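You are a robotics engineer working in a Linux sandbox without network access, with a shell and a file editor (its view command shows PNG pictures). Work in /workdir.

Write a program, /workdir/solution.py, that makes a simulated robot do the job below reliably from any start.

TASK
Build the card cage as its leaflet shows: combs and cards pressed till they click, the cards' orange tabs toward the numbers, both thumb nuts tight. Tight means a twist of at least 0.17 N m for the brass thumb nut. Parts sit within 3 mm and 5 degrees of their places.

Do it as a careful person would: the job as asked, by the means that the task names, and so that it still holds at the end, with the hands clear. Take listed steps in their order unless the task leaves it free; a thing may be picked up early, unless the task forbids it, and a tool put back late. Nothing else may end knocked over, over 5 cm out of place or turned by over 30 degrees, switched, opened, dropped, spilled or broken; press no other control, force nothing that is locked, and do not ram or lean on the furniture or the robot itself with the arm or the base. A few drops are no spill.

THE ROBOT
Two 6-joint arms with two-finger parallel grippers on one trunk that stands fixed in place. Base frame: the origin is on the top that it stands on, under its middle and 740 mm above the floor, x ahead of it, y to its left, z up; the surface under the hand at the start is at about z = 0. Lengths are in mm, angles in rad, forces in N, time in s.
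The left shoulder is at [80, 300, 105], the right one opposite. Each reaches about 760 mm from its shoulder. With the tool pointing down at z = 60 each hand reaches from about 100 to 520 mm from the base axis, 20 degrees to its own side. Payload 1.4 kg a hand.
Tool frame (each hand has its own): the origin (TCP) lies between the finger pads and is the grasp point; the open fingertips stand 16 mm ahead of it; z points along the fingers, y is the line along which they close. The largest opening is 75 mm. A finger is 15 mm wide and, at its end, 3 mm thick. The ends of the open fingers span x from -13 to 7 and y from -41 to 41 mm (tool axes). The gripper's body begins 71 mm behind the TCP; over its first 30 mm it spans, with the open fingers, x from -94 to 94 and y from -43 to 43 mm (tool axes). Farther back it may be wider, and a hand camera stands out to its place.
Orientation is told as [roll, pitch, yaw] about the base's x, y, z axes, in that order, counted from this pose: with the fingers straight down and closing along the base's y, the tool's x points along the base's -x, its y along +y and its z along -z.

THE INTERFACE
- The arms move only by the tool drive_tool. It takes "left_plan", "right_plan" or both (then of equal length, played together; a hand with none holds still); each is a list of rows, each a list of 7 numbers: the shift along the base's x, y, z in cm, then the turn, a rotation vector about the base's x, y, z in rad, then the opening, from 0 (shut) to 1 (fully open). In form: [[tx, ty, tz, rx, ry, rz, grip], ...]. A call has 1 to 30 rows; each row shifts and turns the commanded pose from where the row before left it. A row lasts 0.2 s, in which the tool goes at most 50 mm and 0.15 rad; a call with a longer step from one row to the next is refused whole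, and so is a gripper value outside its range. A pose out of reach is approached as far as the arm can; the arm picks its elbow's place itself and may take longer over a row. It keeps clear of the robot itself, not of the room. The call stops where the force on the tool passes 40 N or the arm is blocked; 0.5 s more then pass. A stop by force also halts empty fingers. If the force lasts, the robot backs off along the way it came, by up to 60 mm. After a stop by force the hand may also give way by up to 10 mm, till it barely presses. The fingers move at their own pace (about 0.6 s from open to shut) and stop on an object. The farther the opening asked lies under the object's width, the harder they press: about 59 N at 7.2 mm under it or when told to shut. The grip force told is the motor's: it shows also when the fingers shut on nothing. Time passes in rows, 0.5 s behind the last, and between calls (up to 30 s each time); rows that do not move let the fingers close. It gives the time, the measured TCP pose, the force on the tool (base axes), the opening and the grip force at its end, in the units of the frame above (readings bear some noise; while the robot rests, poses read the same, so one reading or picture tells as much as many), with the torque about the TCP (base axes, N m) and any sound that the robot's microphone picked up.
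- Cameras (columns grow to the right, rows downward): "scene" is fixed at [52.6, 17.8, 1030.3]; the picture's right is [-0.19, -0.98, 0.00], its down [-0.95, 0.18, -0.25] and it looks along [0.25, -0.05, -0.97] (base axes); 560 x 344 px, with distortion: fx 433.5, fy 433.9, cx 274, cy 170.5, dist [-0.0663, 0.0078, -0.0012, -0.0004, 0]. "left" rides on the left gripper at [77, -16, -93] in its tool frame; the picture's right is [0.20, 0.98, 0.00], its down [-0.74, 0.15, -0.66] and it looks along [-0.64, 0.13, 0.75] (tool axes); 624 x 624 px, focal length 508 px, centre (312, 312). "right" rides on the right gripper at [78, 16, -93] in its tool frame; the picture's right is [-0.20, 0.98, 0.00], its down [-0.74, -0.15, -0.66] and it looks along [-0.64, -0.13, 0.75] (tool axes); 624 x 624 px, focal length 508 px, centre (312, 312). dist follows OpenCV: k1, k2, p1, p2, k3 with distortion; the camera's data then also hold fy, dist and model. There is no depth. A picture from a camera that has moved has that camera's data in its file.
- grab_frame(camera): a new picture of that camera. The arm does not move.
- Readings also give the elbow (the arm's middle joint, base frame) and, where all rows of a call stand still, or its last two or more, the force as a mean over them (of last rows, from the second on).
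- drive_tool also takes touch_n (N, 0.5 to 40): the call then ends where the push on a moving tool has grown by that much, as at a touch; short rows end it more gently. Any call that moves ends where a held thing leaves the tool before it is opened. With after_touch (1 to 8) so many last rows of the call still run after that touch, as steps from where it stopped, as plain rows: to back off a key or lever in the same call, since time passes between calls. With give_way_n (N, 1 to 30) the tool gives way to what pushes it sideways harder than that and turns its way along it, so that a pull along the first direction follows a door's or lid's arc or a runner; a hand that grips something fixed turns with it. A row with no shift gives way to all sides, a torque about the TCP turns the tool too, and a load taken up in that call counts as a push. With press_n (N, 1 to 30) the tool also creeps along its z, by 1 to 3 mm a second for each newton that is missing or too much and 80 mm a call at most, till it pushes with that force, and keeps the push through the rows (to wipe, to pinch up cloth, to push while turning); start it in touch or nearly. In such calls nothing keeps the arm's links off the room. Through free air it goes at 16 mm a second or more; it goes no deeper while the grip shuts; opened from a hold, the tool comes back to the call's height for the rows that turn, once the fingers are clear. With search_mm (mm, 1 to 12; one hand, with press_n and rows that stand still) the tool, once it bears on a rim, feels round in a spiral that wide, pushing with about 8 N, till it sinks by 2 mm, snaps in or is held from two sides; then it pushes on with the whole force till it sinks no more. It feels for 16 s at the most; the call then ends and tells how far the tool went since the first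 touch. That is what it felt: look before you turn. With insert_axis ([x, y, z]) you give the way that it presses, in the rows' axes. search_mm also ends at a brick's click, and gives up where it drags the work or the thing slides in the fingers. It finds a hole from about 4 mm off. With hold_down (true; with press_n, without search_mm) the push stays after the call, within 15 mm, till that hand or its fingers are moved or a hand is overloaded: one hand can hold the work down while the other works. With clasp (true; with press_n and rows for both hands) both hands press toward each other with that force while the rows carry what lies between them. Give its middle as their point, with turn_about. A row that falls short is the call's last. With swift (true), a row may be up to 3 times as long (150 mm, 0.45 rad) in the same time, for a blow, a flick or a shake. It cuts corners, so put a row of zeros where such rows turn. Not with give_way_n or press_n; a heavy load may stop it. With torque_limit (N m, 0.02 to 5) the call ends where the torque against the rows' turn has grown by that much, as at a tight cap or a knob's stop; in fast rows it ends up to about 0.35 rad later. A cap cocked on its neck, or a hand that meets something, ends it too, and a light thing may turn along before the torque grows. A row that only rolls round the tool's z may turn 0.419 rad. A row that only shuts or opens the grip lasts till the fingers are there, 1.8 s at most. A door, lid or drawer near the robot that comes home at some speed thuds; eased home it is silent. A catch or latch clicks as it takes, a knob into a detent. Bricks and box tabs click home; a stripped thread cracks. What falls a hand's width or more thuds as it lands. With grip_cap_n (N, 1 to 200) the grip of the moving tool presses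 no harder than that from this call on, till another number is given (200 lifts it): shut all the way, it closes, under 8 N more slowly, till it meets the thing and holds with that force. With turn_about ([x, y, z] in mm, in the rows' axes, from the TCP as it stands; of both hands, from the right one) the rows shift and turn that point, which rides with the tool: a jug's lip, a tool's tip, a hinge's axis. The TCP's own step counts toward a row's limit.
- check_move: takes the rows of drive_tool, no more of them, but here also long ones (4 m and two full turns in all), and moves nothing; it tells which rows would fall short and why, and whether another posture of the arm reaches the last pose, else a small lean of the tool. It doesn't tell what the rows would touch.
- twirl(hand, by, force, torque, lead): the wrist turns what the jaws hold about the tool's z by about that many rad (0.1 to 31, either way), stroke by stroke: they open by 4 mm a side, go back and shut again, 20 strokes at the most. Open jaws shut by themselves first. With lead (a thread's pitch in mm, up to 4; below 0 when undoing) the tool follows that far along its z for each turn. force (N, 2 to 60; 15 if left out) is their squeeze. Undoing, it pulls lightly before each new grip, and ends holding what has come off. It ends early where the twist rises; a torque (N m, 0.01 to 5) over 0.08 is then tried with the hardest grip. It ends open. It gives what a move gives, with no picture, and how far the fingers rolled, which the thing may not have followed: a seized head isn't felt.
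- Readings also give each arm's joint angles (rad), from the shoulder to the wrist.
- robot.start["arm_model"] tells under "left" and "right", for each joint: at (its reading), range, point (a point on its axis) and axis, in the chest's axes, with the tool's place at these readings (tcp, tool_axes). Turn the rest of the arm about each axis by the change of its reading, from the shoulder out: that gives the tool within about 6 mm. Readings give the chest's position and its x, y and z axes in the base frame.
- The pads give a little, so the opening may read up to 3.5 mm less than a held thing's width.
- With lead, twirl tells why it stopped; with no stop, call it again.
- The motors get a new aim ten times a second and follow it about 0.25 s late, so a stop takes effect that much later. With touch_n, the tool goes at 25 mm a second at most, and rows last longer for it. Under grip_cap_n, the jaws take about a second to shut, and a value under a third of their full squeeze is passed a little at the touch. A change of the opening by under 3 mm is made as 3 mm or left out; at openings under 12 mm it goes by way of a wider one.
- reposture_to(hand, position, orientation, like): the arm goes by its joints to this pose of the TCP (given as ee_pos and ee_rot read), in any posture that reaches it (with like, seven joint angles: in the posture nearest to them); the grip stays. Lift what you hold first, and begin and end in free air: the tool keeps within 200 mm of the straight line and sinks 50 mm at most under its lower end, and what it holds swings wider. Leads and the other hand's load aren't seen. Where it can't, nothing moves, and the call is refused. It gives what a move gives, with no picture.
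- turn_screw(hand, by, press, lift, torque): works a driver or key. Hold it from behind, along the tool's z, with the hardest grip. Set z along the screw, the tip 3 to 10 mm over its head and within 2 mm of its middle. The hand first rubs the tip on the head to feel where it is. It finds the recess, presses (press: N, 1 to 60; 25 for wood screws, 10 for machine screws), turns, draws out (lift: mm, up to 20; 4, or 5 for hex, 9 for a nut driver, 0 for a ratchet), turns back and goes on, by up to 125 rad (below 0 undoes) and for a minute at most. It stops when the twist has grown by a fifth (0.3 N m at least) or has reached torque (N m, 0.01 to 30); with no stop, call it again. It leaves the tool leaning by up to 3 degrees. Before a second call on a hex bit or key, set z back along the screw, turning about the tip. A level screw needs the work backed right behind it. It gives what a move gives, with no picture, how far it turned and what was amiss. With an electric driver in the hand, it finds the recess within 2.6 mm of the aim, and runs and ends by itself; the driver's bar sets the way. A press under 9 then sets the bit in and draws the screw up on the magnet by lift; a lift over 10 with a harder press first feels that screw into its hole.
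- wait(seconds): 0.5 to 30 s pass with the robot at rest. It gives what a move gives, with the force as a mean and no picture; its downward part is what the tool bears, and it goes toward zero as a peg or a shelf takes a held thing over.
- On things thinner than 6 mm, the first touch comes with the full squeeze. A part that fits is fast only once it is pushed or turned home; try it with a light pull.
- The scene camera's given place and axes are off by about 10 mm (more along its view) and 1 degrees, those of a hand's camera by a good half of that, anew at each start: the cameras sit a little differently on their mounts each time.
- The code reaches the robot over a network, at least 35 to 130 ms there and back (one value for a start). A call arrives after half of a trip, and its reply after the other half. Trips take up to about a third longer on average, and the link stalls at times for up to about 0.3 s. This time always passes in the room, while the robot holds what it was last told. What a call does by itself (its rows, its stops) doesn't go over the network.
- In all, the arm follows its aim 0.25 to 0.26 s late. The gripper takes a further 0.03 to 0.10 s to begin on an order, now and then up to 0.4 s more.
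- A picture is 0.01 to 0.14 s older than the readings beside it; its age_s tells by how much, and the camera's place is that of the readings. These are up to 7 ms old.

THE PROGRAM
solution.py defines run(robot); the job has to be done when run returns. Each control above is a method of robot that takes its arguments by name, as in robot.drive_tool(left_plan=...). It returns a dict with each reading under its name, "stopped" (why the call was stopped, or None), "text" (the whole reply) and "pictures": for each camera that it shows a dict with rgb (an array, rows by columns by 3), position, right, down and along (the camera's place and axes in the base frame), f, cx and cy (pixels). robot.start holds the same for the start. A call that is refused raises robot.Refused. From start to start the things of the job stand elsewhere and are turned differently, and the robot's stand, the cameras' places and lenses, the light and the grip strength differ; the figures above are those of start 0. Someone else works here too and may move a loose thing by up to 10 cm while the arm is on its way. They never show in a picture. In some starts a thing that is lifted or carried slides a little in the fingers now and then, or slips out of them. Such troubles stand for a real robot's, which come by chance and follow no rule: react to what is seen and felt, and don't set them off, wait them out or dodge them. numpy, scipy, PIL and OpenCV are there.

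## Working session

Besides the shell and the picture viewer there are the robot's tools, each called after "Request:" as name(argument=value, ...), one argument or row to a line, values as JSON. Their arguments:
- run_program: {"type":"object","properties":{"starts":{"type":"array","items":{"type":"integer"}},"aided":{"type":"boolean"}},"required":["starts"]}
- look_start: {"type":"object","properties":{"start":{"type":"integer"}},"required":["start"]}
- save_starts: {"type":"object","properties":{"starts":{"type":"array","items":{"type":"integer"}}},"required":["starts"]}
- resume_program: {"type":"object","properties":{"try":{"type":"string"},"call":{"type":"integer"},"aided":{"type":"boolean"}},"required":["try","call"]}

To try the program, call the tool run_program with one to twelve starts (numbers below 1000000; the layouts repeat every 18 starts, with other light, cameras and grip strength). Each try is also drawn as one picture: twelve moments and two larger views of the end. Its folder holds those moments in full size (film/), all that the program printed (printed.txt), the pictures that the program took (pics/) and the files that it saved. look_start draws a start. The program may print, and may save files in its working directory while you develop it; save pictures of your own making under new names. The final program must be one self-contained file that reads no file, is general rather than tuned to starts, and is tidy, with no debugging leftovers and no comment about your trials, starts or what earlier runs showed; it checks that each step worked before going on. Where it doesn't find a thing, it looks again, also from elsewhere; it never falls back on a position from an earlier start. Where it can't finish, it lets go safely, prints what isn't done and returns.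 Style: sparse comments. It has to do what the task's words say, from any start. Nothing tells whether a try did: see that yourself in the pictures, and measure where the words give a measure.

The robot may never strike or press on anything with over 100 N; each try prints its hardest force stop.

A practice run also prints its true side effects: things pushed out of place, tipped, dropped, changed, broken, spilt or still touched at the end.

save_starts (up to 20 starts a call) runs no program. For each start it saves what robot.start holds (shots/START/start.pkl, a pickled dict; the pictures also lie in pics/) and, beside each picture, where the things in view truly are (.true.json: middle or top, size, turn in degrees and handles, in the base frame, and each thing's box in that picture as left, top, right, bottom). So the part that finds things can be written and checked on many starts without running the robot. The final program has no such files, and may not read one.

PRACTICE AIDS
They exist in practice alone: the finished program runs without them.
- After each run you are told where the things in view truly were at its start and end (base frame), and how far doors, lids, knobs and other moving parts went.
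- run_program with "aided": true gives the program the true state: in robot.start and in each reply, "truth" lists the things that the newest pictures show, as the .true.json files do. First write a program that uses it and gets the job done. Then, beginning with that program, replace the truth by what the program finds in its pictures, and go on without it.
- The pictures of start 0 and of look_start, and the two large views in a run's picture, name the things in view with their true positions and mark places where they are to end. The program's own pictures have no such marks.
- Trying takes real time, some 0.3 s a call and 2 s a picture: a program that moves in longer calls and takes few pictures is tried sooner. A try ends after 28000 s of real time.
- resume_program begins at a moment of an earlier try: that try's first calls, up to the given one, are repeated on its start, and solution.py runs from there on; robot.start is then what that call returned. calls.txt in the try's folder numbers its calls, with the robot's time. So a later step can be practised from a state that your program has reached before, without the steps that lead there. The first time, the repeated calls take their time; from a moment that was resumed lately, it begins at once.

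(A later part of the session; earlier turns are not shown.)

```bash
cd /workdir; ls; wc -l lib/*.py; cat lib/g_arm.py
```

```text
__pycache__
bak_lib_0120
bak_lib_2029
bak_lib_2350
dev
dev.txt
good_v1.py
lib
mk
old
pics
runs
shots
solution.py
start0
tmp
   146 lib/a_base.py
    39 lib/b_colours.py
    93 lib/c_shape.py
   139 lib/d_parts.py
   176 lib/e_vision.py
   183 lib/f_find.py
   272 lib/g_arm.py
   171 lib/h_cell.py
    97 lib/i_kinds.py
   192 lib/j_survey.py
   300 lib/k_plan.py
   333 lib/l_handle.py
   239 lib/m_job.py
  2380 total
# ---------------------------------------------------------------- arms

def box_distances(balls, boxes):
    """For each ball (x, y, z, radius), how far it stays from the nearest of some boxes (pose, half sizes)."""
    axes = np.stack([inv(M)[:3] for M, _ in boxes], 1).reshape(-1, 4).astype(np.float32)
    half = np.array([h for _, h in boxes], np.float32).T[..., None]
    points = np.c_[balls[:, :3], np.ones(len(balls))].astype(np.float32)
    out = np.abs(axes @ points.T).reshape(3, len(boxes), -1) - half
    return (np.sqrt((np.maximum(out, 0) ** 2).sum(0)) + np.minimum(out.max(0), 0)).min(0) - balls[:, 3]


def ball_distance(A, B):
    return (norm(A[:, None, :3] - B[:, :3]) - A[:, None, 3] - B[:, 3]).min()


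def carried(M, balls):
    return np.c_[at(M, balls[:, :3]), balls[:, 3]]


def between(A, B, n):
    """n poses along the straight way from A to B, ending with B."""
    return [nudge(A, gap(B, A) * (k + 1) / n) for k in range(n)]


def wander(ends, free, tries):
    """Grows random trees of postures from two ends till they meet; gives the way between them, or None."""
    trees = [[[q]] for q in ends]
    for k in range(tries):
        tree, rest = trees[k % 2], trees[1 - k % 2]
        aim = np.clip(ends[RNG.integers(2)] + RNG.normal(0, .55, 6) + [0, -.25, 0, 0, 0, 0], LOW + .08, HIGH - .08)
        branch = min(tree, key=lambda way: norm(way[-1] - aim))
        aim = branch[-1] + unit(aim - branch[-1]) * min(norm(aim - branch[-1]), RNG.uniform(.1, .9))
        if free(branch[-1], aim):
            tree.append(branch + [aim])
            nearest = min(rest, key=lambda way: norm(way[-1] - aim))
            if free(aim, nearest[-1]):
                way = (tree[-1] + nearest[::-1])[::1 - k % 2 * 2]
                for i in range(len(way) - 2, 0, -1):
                    if free(way[i - 1], way[i + 1]):
                        del way[i]
                return way
    return None


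PLAY = np.r_[np.full(3, 1.), np.full(3, .003)]
STIFFNESS = np.array([110., 150, 110, 13, 9, 9])


class Arm:
    """One arm. Its true pose is its read pose, corrected by what the cameras have shown.

    Its share of the cell's state holds the offsets of its joints, its base and its camera, and its passing play.
    """

    def __init__(self, cell, side, index):
        self.cell, self.side = cell, side
        self.errors, self.slack = slice(index, index + 21), slice(index + 15, index + 21)
        self.held, self.G, self.hold, self.grip, self.q = None, None, None, 1., None
        self.read(cell.robot.start)
        self.told_mount = inv(self.reading) @ camera_pose(cell.robot.start['pictures'][side])
        self.mount = self.told_mount
        self.white = np.full(3, 120.)

    def read(self, reply):
        roll, pitch, yaw = reply[self.side + '_ee_rot']
        self.width = reply[self.side + '_grip_width']
        self.force, self.torque = (np.array(reply[self.side + key]) for key in ('_contact_force', '_wrist_torque'))
        reading = T(Rz(yaw) @ Ry(pitch) @ Rx(roll) @ DOWN, reply[self.side + '_ee_pos'])
        q = ik(self.side, reading)
        way = 0 if self.q is None else norm(q - self.q)
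        if way > .004:
            self.cell.forget(self.slack, np.diag(PLAY ** 2), .85 * np.exp(-way / .5))
        self.reading, self.q = reading, q
        if self.held:
            self.held.M = self.tool @ inv(self.G)

    def pose(self, q, state=None):
        x = (self.cell.state if state is None else state)[self.errors]
        return nudge(moved(fk(self.side, q + x[:6]), x[6:9]), x[15:])

    def camera(self, q, state=None):
        x = (self.cell.state if state is None else state)[self.errors]
        return self.pose(q, state) @ nudge(self.mount, x[9:15])

    def solve(self, M):
        x = self.cell.state[self.errors]
        return ik(self.side, moved(nudge(M, -x[15:]), -x[6:9])) - x[:6]

    @property
    def tool(self):
        return self.pose(self.q)

    @property
    def other(self):
        return next(arm for arm in self.cell.arms if arm is not self)

    def covers(self):
        """The solids of this arm, as far as they hide things from its own camera."""
        x = self.cell.state[self.errors]
        shoulder, elbow, root, _, swivel = chain(self.side, self.q + x[:6])[0] + x[6:9]
        return hand_covers(self.tool, self.width) + [link_cover(shoulder, elbow), link_cover(root, swivel)]

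    def balls(self, q, width):
        """Balls that enclose the upper arm, the rest of the links, and the hand."""
        x = self.cell.state[self.errors]
        (shoulder, elbow, root, wrist, swivel), tool = chain(self.side, q + x[:6])
        motor = swivel + 50 * Rz(q[0]) @ Ry(q[1:4].sum()) @ UP
        upper = np.c_[np.linspace(shoulder, elbow, 6) + x[6:9], np.full(6, 46)]
        fore = np.c_[np.vstack([np.linspace(root, wrist, 5), swivel, motor]) + x[6:9], [58, 52, 50, 50, 54, 46, 46]]
        return upper, fore, carried(moved(tool, x[6:9] + x[15:18]), hand_balls(width))

    def clearance(self, qs, width=None, load=None, ignore=(), other=None, floor=0):
        """How far each posture stays from all things, and from a floor; `load` is a held shape with its grasp."""
        width = self.width if width is None else width
        boxes = self.cell.boxes([self.held, *ignore])
        theirs = np.vstack(self.other.balls(*(other or (self.other.q, self.other.width))))
        result = []
        for q in qs:
            upper, fore, hand = self.balls(q, width)
            if load:
                hand = np.vstack([hand, carried(self.pose(q) @ inv(load[1]), load[0].balls)])
            mine = np.vstack([upper[2:], fore, hand])
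            near = theirs[norm(theirs[:, :3] - hand[0, :3]) < 330]
            room = min(box_distances(mine, boxes).min(), ball_distance(hand, upper), ball_distance(mine[:11], theirs),
                       ball_distance(hand, near) if len(near) else np.inf)
            result.append((room, (mine[:, 2] - mine[:, 3]).min() - floor))
        return np.array(result).reshape(-1, 2)

    def berth(self, q, width, other):
        """How far a posture stays from the rest of the robot, whose own guard may ask for some centimetres."""
        upper, fore, hand = self.balls(q, width)
        mine, theirs = np.vstack([upper[2:], fore, hand]), np.vstack(self.other.balls(*other)[:2])
        return min(box_distances(mine, TRUNK.bulk).min(), ball_distance(hand, upper), ball_distance(mine, theirs),
                   ball_distance(fore, self.other.balls(*other)[2]))

    @property
    def load(self):
        return self.held and (self.held.shape, self.G)

    # ---- moving

    def call(self, control, **arguments):
        reply = getattr(self.cell.robot, control)(**arguments)
        for arm in self.cell.arms:
            arm.read(reply)
        self.cell.listen(reply)
        return reply

    def play(self, qs, rest=0, free=False, **options):
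        """Goes through postures, one a row, as steps from where the arm is read; `free` if nothing is to stop it."""
        poses = [self.reading] + [fk(self.side, q) for q in qs]
        rows = [[*(d[:3] / 10), *d[3:], self.grip] for d in map(gap, poses[1:], poses)] + [[0] * 6 + [self.grip]] * rest
        for k in range(0, len(rows), 30):
            options[self.side + '_plan'] = np.array(rows[k:k + 30], float).tolist()
            reply = self.call('drive_tool', **options)
            if 'would meet' in reply['text']:
                raise Trouble('the arm comes too close to the robot')
            if reply['stopped'] and free:
                raise Trouble('stopped on the way: %s' % reply['stopped'])
            if reply['stopped']:
                break
        return reply

    def glide(self, M, step=8., **options):
        """Goes along a straight line."""
        d = gap(M, self.tool)
        qs = [self.solve(N) for N in between(self.tool, M, int(max(norm(d[:3]) / step, norm(d[3:]) / .08)) + 1)]
        if min(map(leeway, qs)) < -.03:
            raise Trouble('out of reach')
        return self.play([np.clip(q, LOW + .005, HIGH - .005) for q in qs], **options)

    def push(self, force, point):
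        """A step toward pressing straight down on a point with a force, free of side loads."""
        J = np.array([gap(fk(self.side, self.q + 1e-5 * e), self.reading) for e in np.eye(6)])
        missing = np.r_[force * UP - self.force, np.cross(point - self.tool[:3, 3], UP) * force / 1000 - self.torque]
        step = -.5 * (J * [100, 100, 100, 1e5, 1e5, 1e5]) @ missing / STIFFNESS
        return self.play([self.q + step * k / 3 for k in (1, 2, 3)], rest=3)

    def settle(self, M, within=.7, points=((0, 0, 0),), tries=4):
        """Corrects the pose till some points that ride with the tool are close enough to their places."""
        for _ in range(tries):
            if norm((at(M, points) - at(self.tool, points)) * [1, 1, .5]).max() < within:
                break
            self.glide(M)

    def open(self, width):
        grip = float(np.clip(width / 75, 0, 1))
        if grip != self.grip:
            self.grip = grip
            self.play([], rest=1)

    def shut(self, force=200):
        self.grip = 0.
        self.play([], rest=1, grip_cap_n=force)

    def sweep(self, a, b, step):
        """Postures from a to b, about `step` mm apart."""
        n = int(np.abs(b - a) @ [480, 450, 350, 260, 200, 170] * .7 / step) + 1
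        return list(np.linspace(a, b, n + 1)[1:])

    def route(self, goal):
        """Corner postures of a short, low way to a goal that keeps well off everything between its ends."""
        ends = np.array([self.q, goal])
        margins = self.clearance(ends, load=self.load, floor=55) - 1.5
        tips = np.array([self.pose(q)[:3, 3] for q in ends])

        def free(a, b):
            qs = self.sweep(a, b, 12)
            if min(map(leeway, qs)) < min(0, leeway(ends[0])):
                return False
            for some in (qs[2::5], qs):
                away = norm(np.array([self.pose(q)[:3, 3] for q in some]).reshape(-1, 1, 3) - tips)
                need = np.minimum(want, (margins + want * away[..., None] / (120, 70)).min(1))
                if (self.clearance(some, load=self.load, floor=55) < need).any():
                    return False
            return True

        arcs = sorted(itertools.product((10, 35, 60, 90), (0, 50, 110)), key=sum) if self.held else []
        detours = [[self.solve(moved(self.pose(q), [-retreat, 0, tips[:, 2].max() + higher - tip[2]]))
                    for q, tip in zip(ends, tips)] for higher, retreat in arcs]
        detours += [ends + by * np.array([0, -1, .3, .5, 0, 0]) for by in (.15, .3, .55)]
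        ways = [ends] + [[ends[0], *np.clip(corners, LOW + .05, HIGH - .05), goal] for corners in detours]
        for want, tries in ((30, 0), (23, 500), (14, 500)):
            way = next((way for way in ways if all(map(free, way, way[1:]))), None)
            if way is not None or (way := wander(ends, free, tries)):
                return way
        raise NoWay('no free way')

    def move(self, goal):
        """Goes to a posture through free air."""
        for _ in range(3):
            way = self.route(goal)
            fine = np.array([way[0]] + [q for a, b in zip(way, way[1:]) for q in self.sweep(a, b, 4)])
            poses = [fk(self.side, q) for q in fine]
            steps = [max(norm(d[:3]) / 38, norm(d[3:]) / .125) for d in map(gap, poses[1:], poses)]
            length = np.r_[0, np.cumsum(steps)]
            rows = np.arange(int(length[-1] + 2.5), 0, -1)
            pace = np.minimum(1, np.minimum(rows - 1, rows[::-1]) / 2.5 + .3)
            marks = np.cumsum(pace) / pace.sum() * length[-1]
            self.play(np.array([np.interp(marks, length, joint) for joint in fine.T]).T, free=True)
            if norm(self.q - goal) < .15:
                return
        raise Trouble('the arm does not get there')

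    def park(self):
        if norm(self.q - PARK[self.side]) > .1:
            self.move(PARK[self.side])

    # ---- looking

    def look(self):
        reply = self.cell.robot.grab_frame(camera=self.side)
        picture = reply['pictures'][self.side]
        self.cell.listen(reply)
        covers = self.covers() + self.other.covers() + [(CAMERA, self.other.tool)]
        view = View(picture, self.camera(self.q), self.white, covers)
        view.arm, view.q = self, self.q
        return view

    def find_mount(self, pictures):
        """Where the camera sits on the hand, from the outline of the open fingers."""
        shape, views = finger_outline(75), [View(picture, self.told_mount, self.white) for picture in pictures]
        starts = [moved(slid(T(), shape, views[0], s), depth * self.told_mount[:3, 2])
                  for s in shifts(shape, T(), views[0], [], 56, 2) for depth in (0, -8, 8)]
        fits = [Fit(shape, T(), spread(6, .008), views[:1], reach=(20, 14, 9, 5), start=M) for M in starts]
        fit = Fit(shape, T(), spread(6, .008), views, reach=(5, 3), start=max(fits, key=lambda fit: fit.found).M)
        if fit.share > .55:
            self.mount = inv(fit.M) @ self.told_mount
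        else:
            self.cell.forget(slice(self.errors.start + 9, self.slack.start), spread(5, .008))
```

```bash
cd /workdir; cat lib/h_cell.py lib/j_survey.py
```

```text
# ---------------------------------------------------------------- the work cell

FRAME, PART = slice(0, 6), slice(6, 12)
ARM_DOUBT = np.r_[np.full(6, .03), 8, 8, 3, np.full(3, .6), np.full(3, .003), PLAY]
PARK = {side: np.array([.1 * sign, -.4, .35, 1.2, 0, 0]) for side, sign in SIGN.items()}


def block(x, y, z):
    V = box(x, y, z)
    return T(p=V.mean(0)), np.ptp(V, axis=0) / 2


class Cell:
    """The robot and what it knows of the room.

    A Kalman filter joins the errors of the cage's pose, of the pose of the part in work, and of both arms.
    """

    def __init__(self, robot):
        self.robot, self.things, self.cage, self.part = robot, [Thing('trunk', TRUNK, T())], None, None
        self.state, self.cov = np.zeros(54), np.diag(np.r_[np.ones(12), ARM_DOUBT, ARM_DOUBT] ** 2)
        self.arms = [Arm(self, side, 12 + 21 * k) for k, side in enumerate(SIGN)]
        self.unseen = [block((130, 900), (-900, 900), (0, 85)), block((370, 900), (-900, 900), (0, 275)),
                       block((600, 900), (-900, 900), (0, 1500)), block((-900, 900), (-900, -420), (0, 1500))]

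    def boxes(self, ignore=()):
        return self.unseen + [(thing.M @ M, half) for thing in self.things if thing not in ignore
                              for M, half in thing.shape.bulk]

    def scenery(self, *ignore):
        return [(thing.shape, thing.M) for thing in self.things if thing not in ignore]

    def add(self, thing):
        self.things.append(thing)
        return thing

    def forget(self, which, cov, keep=0.):
        self.state[which] *= keep
        self.cov[which] *= keep
        self.cov[:, which] *= keep
        self.cov[which, which] += (1 - keep ** 2) * cov

    def fix_frame(self):
        """From now on everything is told relative to where the cage is taken to be."""
        self.cov -= self.cov[:, FRAME] @ np.linalg.solve(self.cov[FRAME, FRAME] + spread(.01, 1e-5), self.cov[FRAME])

    def focus(self, part, cov):
        """Makes a part the one in work; its spread is along the tool's axes if it is held."""
        self.part = part
        self.forget(PART, cov)

    def listen(self, reply):
        if self.part and 'snap' in str(reply.get('heard')):
            self.part.clicked = True

    def holder(self, thing):
        return next((arm for arm in self.arms if arm.held is thing), None)

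    def where(self, thing, state):
        arm = self.holder(thing)
        if arm:
            return arm.pose(arm.q, state) @ nudge(T(), state[PART]) @ inv(arm.G)
        return nudge(thing.M, state[FRAME if thing is self.cage else PART])

    def sight(self, view, thing, share=.5, least=12):
        """Fits the cage or the part in work in an arm's newest view, and refines the state."""
        def seen(state):
            return gap(view.C @ inv(view.arm.camera(view.q, state)) @ self.where(thing, state), thing.M)

        view.C = view.arm.camera(view.q)
        H = np.array([seen(self.state + 1e-4 * e) / 1e-4 for e in np.eye(len(self.state))]).T
        S = H @ self.cov @ H.T + spread(.2, .001)
        fit = search(thing.shape, thing.M, S, view, self.scenery(thing))
        d = gap(fit.M, thing.M)
        if fit.share < share or fit.found < least or d @ np.linalg.solve(S, d) > 45:
            return None
        gain = self.cov @ H.T @ np.linalg.inv(S)
        self.state, self.cov = self.state + gain @ d, self.cov - gain @ (S - fit.cov) @ gain.T
        for each in filter(None, (self.cage, self.part)):
            each.M = self.where(each, self.state)
            arm = self.holder(each)
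            if arm:
                arm.G = inv(each.M) @ arm.tool
        self.state[:12] = 0
        view.C, view.covers[:5] = view.arm.camera(view.q), view.arm.covers()
        return fit

    def observe(self, arm):
        """A new view, in which the cage corrects the arm."""
        view = arm.look()
        view.anchor = self.cage.M if self.cage and self.sight(view, self.cage, least=30) else None
        return view

    def shown(self, C, points, scenery):
        """Which points a camera at C would see."""
        local = at(inv(C), points)
        far, _ = cast(scenery, C[:3, 3], unit(points - C[:3, 3]))
        return (np.abs(local[:, :2]).max(1) < .58 * local[:, 2]) & (far > norm(local) - 3)

    def viewpoints(self, arm, points, distance, prefer, ignore=(), passing=()):
        """The best free postures from which an arm's camera sees some points, clear of postures of the other arm."""
        target, options, best = points.mean(0), [], []
        others = [(q, arm.other.width) for q in (arm.other.q, *passing)]
        cases = [(arm.width, other) for other in others] + [(0, None)]
        for turn, steep, roll, far in itertools.product(
                np.arange(16) * PI / 8, (.55, .8, 1.05, 1.3), np.arange(-3, 4) * .45, (.7, 1, 1.3, 1.7, 2.2)):
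            R = Rz(turn) @ Ry(steep) @ [[0, 0, 1], [1, 0, 0], [0, 1, 0]] @ Rz(roll)
            C = T(R @ Rx(-.26), target - R[:, 2] * distance * far)
            q = ik(arm.side, C @ inv(arm.mount))
            if leeway(q) > .03:
                cost = max(far - 1, 5 * (1 - far)) + .5 * abs(steep - 1) + .12 * norm(q - arm.q)
                options.append((cost + prefer(C, q), C))
        scenery = self.scenery(arm.held, *ignore) + arm.other.covers() + [(CAMERA, arm.other.tool)]
        for cost, C in sorted(options, key=first):
            if len(best) == 3 and cost > best[-1][0]:
                break
            q = arm.solve(C @ inv(arm.mount))
            rooms = (arm.clearance([q], width, arm.load, other=other).min() for width, other in cases)
            if leeway(q) > .05 and all(room > 28 for room in rooms):
                shown = self.shown(C, points, scenery + hand_covers(arm.pose(q), arm.width))
                berth = min(arm.berth(q, arm.width, other) for other in others)
                cost += 4 * (1 - shown.mean()) + 2 * ramp(berth, 50, 28)
                best = sorted(best + [(cost, q)] * int(shown.any()), key=first)[:3]
        return [q for _, q in best]

    def aim(self, arm, points, distance, prefer, **options):
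        """Moves an arm's camera to where it sees some points; tells whether it could."""
        for q in self.viewpoints(arm, points, distance, prefer, **options):
            with contextlib.suppress(NoWay):
                arm.move(q)
                return True
        return False

    def glance(self, arm, points, distance, earlier=(), **options):
        """A view of some points, from another side than the earlier views if that can be had; or None."""
        middle = points.mean(0)

        def alike(C, q):
            return sum(max(0, 1 - norm(unit(middle - view.eye) - unit(middle - C[:3, 3])) / .5)
                       * (1 + max(0, 1 - norm(view.q - q))) for view in earlier)

        if not arm.other.held:
            arm.other.park()
        return self.observe(arm) if self.aim(arm, points, distance, alike, **options) else None

    def scan(self, low, high, times, views):
        """Adds views till each spot of a patch of the table, or of low things on it, has been seen so many times."""
        columns = box(*(np.arange(a + 20, b, 40) for a, b in zip(low, high)), np.arange(5, 120, 15))
        solid = [(thing.M @ M, half) for thing in self.things for M, half in thing.shape.bulk]
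        taken = (box_distances(np.c_[columns, np.zeros(len(columns))], solid) < 4).reshape(-1, 8)
        top = (taken * np.arange(1, 9)).max(1)
        points = columns.reshape(-1, 8, 3)[top < 8, top[top < 8]]
        points = points[np.isinf([cast(self.scenery(), p, UP[None])[0][0] for p in points])]
        near = norm(points[:, None] - points) < 150

        def covered(view):
            return self.shown(view.C, points, self.scenery() + view.covers) & (norm(points - view.eye) < 480)

        need = times - sum(map(covered, views), np.zeros(len(points)))
        for arm in sorted(self.arms, key=lambda arm: -norm(arm.q - PARK[arm.side])):
            while (wanted := (need > 0) & (points[:, 1] * SIGN[arm.side] > -20)).any():
                group = near[np.argmax((near @ (need * wanted)) * wanted)] & wanted
                earlier = [view for view in views if self.shown(view.C, points[group], []).mean() > .5]
                need[group] -= .5
                glances = (self.glance(each, points[group], 280, earlier) for each in (arm, arm.other))
                if view := next(filter(None, glances), None):
                    views.append(view)
                    need -= covered(view) * np.where(group, .5, 1)
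        return views


# ---------------------------------------------------------------- getting to know the room

PLAINNESS = ('bar', 'red card', 'green card', 'yellow card', 'blue card', 'pillar', 'nut', 'black card', 'comb',
             'white card')


def learn_camera(arm):
    """Finds the camera's white and its place on the hand."""
    views = []
    for turn in (0, .45, .9):
        q = ik(arm.side, T(DOWN, [220, 300 * SIGN[arm.side], 140]))
        arm.move(np.r_[-turn * SIGN[arm.side], q[1:]])
        views.append(arm.look())
    arm.white = table_white(views)
    arm.find_mount([view.picture for view in views])
    arm.park()


def spot_cage(view, near):
    """The share of the cage's outline that a view shows at the likeliest place, and that place."""
    plan = Plan([view], near[:2] - (200, 300), near[:2] + (200, 300), [])
    fits = [search(CAGE, M @ T(p=[0, k * PITCH, 0]), spread(25, .06), view, [])
            for score, M in plan.candidates(BOARD_TOP, T(p=[0, 0, BOARD]), np.arange(-6, 7) * .08, 2)
            for k in (0, 2, -2) if score > .1]
    fit = max(fits, key=lambda fit: 3 * fit.found - 2 * max(fit.count, 150), default=None)
    if not fit or fit.found < 100:
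        return 0, None
    ray = fit.M[:3, 3] - view.eye
    return fit.share, T(Rz(gap(fit.M, T())[5]), view.eye + ray * (BOARD - view.eye[2]) / ray[2])


def find_cage(cell):
    """Finds the cage in a view that holds all of it, as its slots are easily miscounted."""
    outskirts = box((-60, 0, 60), (-140, 0, 140), [0])
    for y, arm in itertools.product((-140, 60, -300, 260), cell.arms[::-1]):
        M, views = T(p=[390, y, BOARD]), []
        while len(views) < 3 and (view := cell.glance(arm, at(M, outskirts), 400, views)):
            views.append(view)
            share, M = spot_cage(view, M[:3, 3])
            if share < .55:
                break
            if share > .9 - .05 * len(views) and cell.shown(view.C, at(M, outskirts * .85), view.covers).mean() > .75:
                cell.cage = Thing('cage', CAGE, M)
                cell.forget(FRAME, spread([25, 25, .3], [.001, .001, .1]))
                if cell.sight(view, cell.cage, share - .05, 100):
                    cell.add(cell.cage)
                    return arm
                cell.cage = None
    raise Trouble('the cage is not to be seen')


def calibrate(cell, arm):
    """Learns an arm's errors from views of the cage; it starts afresh if it has miscounted the slots."""
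    views, anchored = [], []
    for _ in range(12):
        view = cell.glance(arm, at(cell.cage.M, box((-50, 0, 50), np.arange(-2, 3) * 55, [13])), 240, views)
        if not view:
            continue
        views.append(view)
        anchored += [view] * (view.anchor is not None)
        if better(CAGE, cell.cage.M, lengthwise(CAGE, cell.cage.M), [view], []) is not None:
            cell.forget(arm.errors, np.diag(ARM_DOUBT ** 2))
            anchored = []
        if len(anchored) == 5:
            break
    return anchored


def patch(cell, x=(-400, 240), y=(-365, 485)):
    """Corners of a patch of the table, given from the cage's middle."""
    middle = cell.cage.M[:2, 3]
    return np.maximum(middle + (x[0], y[0]), (20, -900)), middle + (x[1], y[1])


def find_leaflet(cell, views):
    for times in (2, 4):
        cell.scan(*patch(cell, (60, 140), (-340, 340)), times, views)
        plan = Plan(views, *patch(cell, (50, 220), (-365, 400)), cell.scenery())
        score, M = plan.candidates(LEAFLET_FOOT, T(), np.arange(-20, 21) * .015, 1)[0]
        if score > .35:
            cell.add(Thing('leaflet', LEAFLET, M @ T(p=[85, 0, 0])))
            cell.unseen.pop()
            return


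def variants(thing, M):
    """Poses that are easily mistaken for M."""
    if thing.kind is COMBS:
        over = [M @ T(Rx(PI), [0, 0, 35.2])] if M[2, 2] < .5 else []
        return [M @ T(p=[0, y, 0]) for y in (14, -14, 28, -28)] + over
    if thing.kind is BARS:
        level = T(Rz(np.arctan2(-M[0, 1], M[1, 1])), at(M, BAR.middle))
        return [level @ T(Ry(roll)) @ T(p=-BAR.middle) for roll in (0, .25, -.25, .5, -.5)]
    return [M @ T(Rz(PI))] if thing.kind is CARD_KIND else []


def find(cell, things, views, low, high):
    """Looks for things within a patch of the table, and gives those that it has not found."""
    plan, missing = Plan(views, low, high, cell.scenery()), []
    for thing in things:
        kind = thing.kind
        stand = [kind.stand] if kind.stand else []
        taken = [(each.M, (96, 225)) for each in cell.things if each.name == 'leaflet']
        taken += [(each.M, (50, 24)) for each in cell.things if each.name == 'stand' and kind is RESTS]

        def tried(M):
            return refine(thing.shape, M, kind.doubt, views, cell.scenery() + [(shape, M) for shape in stand])

        options = [option for rest, angles in kind.rests
                   for option in plan.candidates(thing.shape, rest, angles, 3, taken)]
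        fits = [tried(M) for score, M in options if score > max(.15, .65 * max(map(first, options)))]
        for share, M in sorted(fits, key=first, reverse=True)[:1 + (kind is COMBS)]:
            fits += map(tried, variants(thing, M) if share > .25 else [])
        share, M = max(fits, key=first, default=(0, None))
        if share > (.6 if kind is RESTS else .47):
            thing.M = M
            new = [thing] + [Thing('stand', shape, M) for shape in stand]
            plan.cover([(each.shape, each.M) for each in map(cell.add, new)])
        else:
            missing.append(thing)
    return missing


def levelled(shape, M):
    """The two poses next to M in which a shape lies or stands squarely."""
    axes = sorted(M[:3, :3].T * np.sign(M[2, :3, None] + 1e-9), key=lambda axis: -axis[2])[:2]
    return [pivot(Rotation.align_vectors(UP, axis)[0].as_matrix(), at(M, shape.middle)) @ M for axis in axes]


def buried(cell, shape, M):
    """The share of a shape's faces that would lie well within the cage."""
    points, _, codes = shape.skin
    X = (at(M, points[codes == codes[0]])[:, None] + 2.5 * np.vstack([np.eye(3), -np.eye(3)])).reshape(-1, 3)
    return cell.cage.shape.contains(at(inv(cell.cage.M), X)).reshape(-1, 6).all(1).mean()


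def hunt(cell, part, views, low, high, levels=np.arange(2, 135, 4), hints=()):
    """How well the likeliest pose of a part fits some views, and that pose; the part may lie in any way."""
    shape = part.shape

    def tried(score, M, doubt=.08):
        share, M = refine(shape, M, spread(4, [doubt, doubt, .08]), views, cell.scenery(part))
        return share * np.sqrt(score / options[0][0]) * ramp(buried(cell, shape, M), .35, .05), M, score

    options = Plan(views, low, high, cell.scenery(part)).poses(shape, levels) if views else []
    options = [(score, M) for score, M in options if score > 0 and buried(cell, shape, M) < .2
               and (np.abs(at(M, shape.middle)[:2] - (low + high) / 2) < (high - low) / 2 + 15).all()][:10]
    options += [(.8 * max(map(first, options), default=1), M) for M in hints]
    fits = []
    for score, M in options:
        if score > max(map(first, fits), default=0) ** 2 * options[0][0]:
            fits.append(tried(score, M))
    if not fits:
        return 0, None
    _, M, score = max(fits, key=first)
    fits += [tried(score, N, .02) for N in levelled(shape, M)]
    M = max(fits, key=first)[1]
    turned = [Rx(PI)] * (part.kind in (COMBS, NUTS)) + [Ry(PI / 2)] * (part.kind in (COMBS, BARS))
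    fits += [tried(score, M @ pivot(R, shape.middle)) for R in turned]
    fits += [tried(score, max(fits, key=first)[1] @ T(p=[0, y, 0])) for y in (14, -14) * (part.kind is COMBS)]
    quality, M, _ = max(fits, key=first)
    return quality, M @ pivot(Ry(PI), shape.middle) if part.kind is BARS and M[2, 2] < 0 else M


def explore(cell):
    """Calibrates the arms and finds everything; gives the parts."""
    for arm in cell.arms:
        arm.park()
    for arm in cell.arms:
        learn_camera(arm)
    arm = find_cage(cell)
    views = calibrate(cell, arm)
    cell.add(Thing('bench', BENCH, cell.cage.M))
    cell.unseen[1:] = [block((cell.cage.M[0, 3] + 62, 900), (-900, 900), (0, 275))]
    views += calibrate(cell, arm.other)
    cell.fix_frame()
    for view in views:
        D = cell.cage.M @ inv(view.anchor)
        view.C, view.covers = D @ view.C, [(shape, D @ M) for shape, M in view.covers]
    cell.things[-1].M = cell.cage.M
    find_leaflet(cell, views)
    parts = [Thing(name, shape, kind=kind) for name, shape, kind, _ in STEPS]
    missing = [Thing('tray', TRAY, kind=TRAYS)] + sorted(parts, key=lambda part: PLAINNESS.index(part.name))
    missing += [Thing('rest', REST, kind=RESTS) for _ in range(2)]
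    for times in (3, 5, 8):
        missing = find(cell, missing, cell.scan(*patch(cell), times, views), *patch(cell))
        if not set(missing) & set(parts):
            break
    del cell.unseen[0]
    return parts
```

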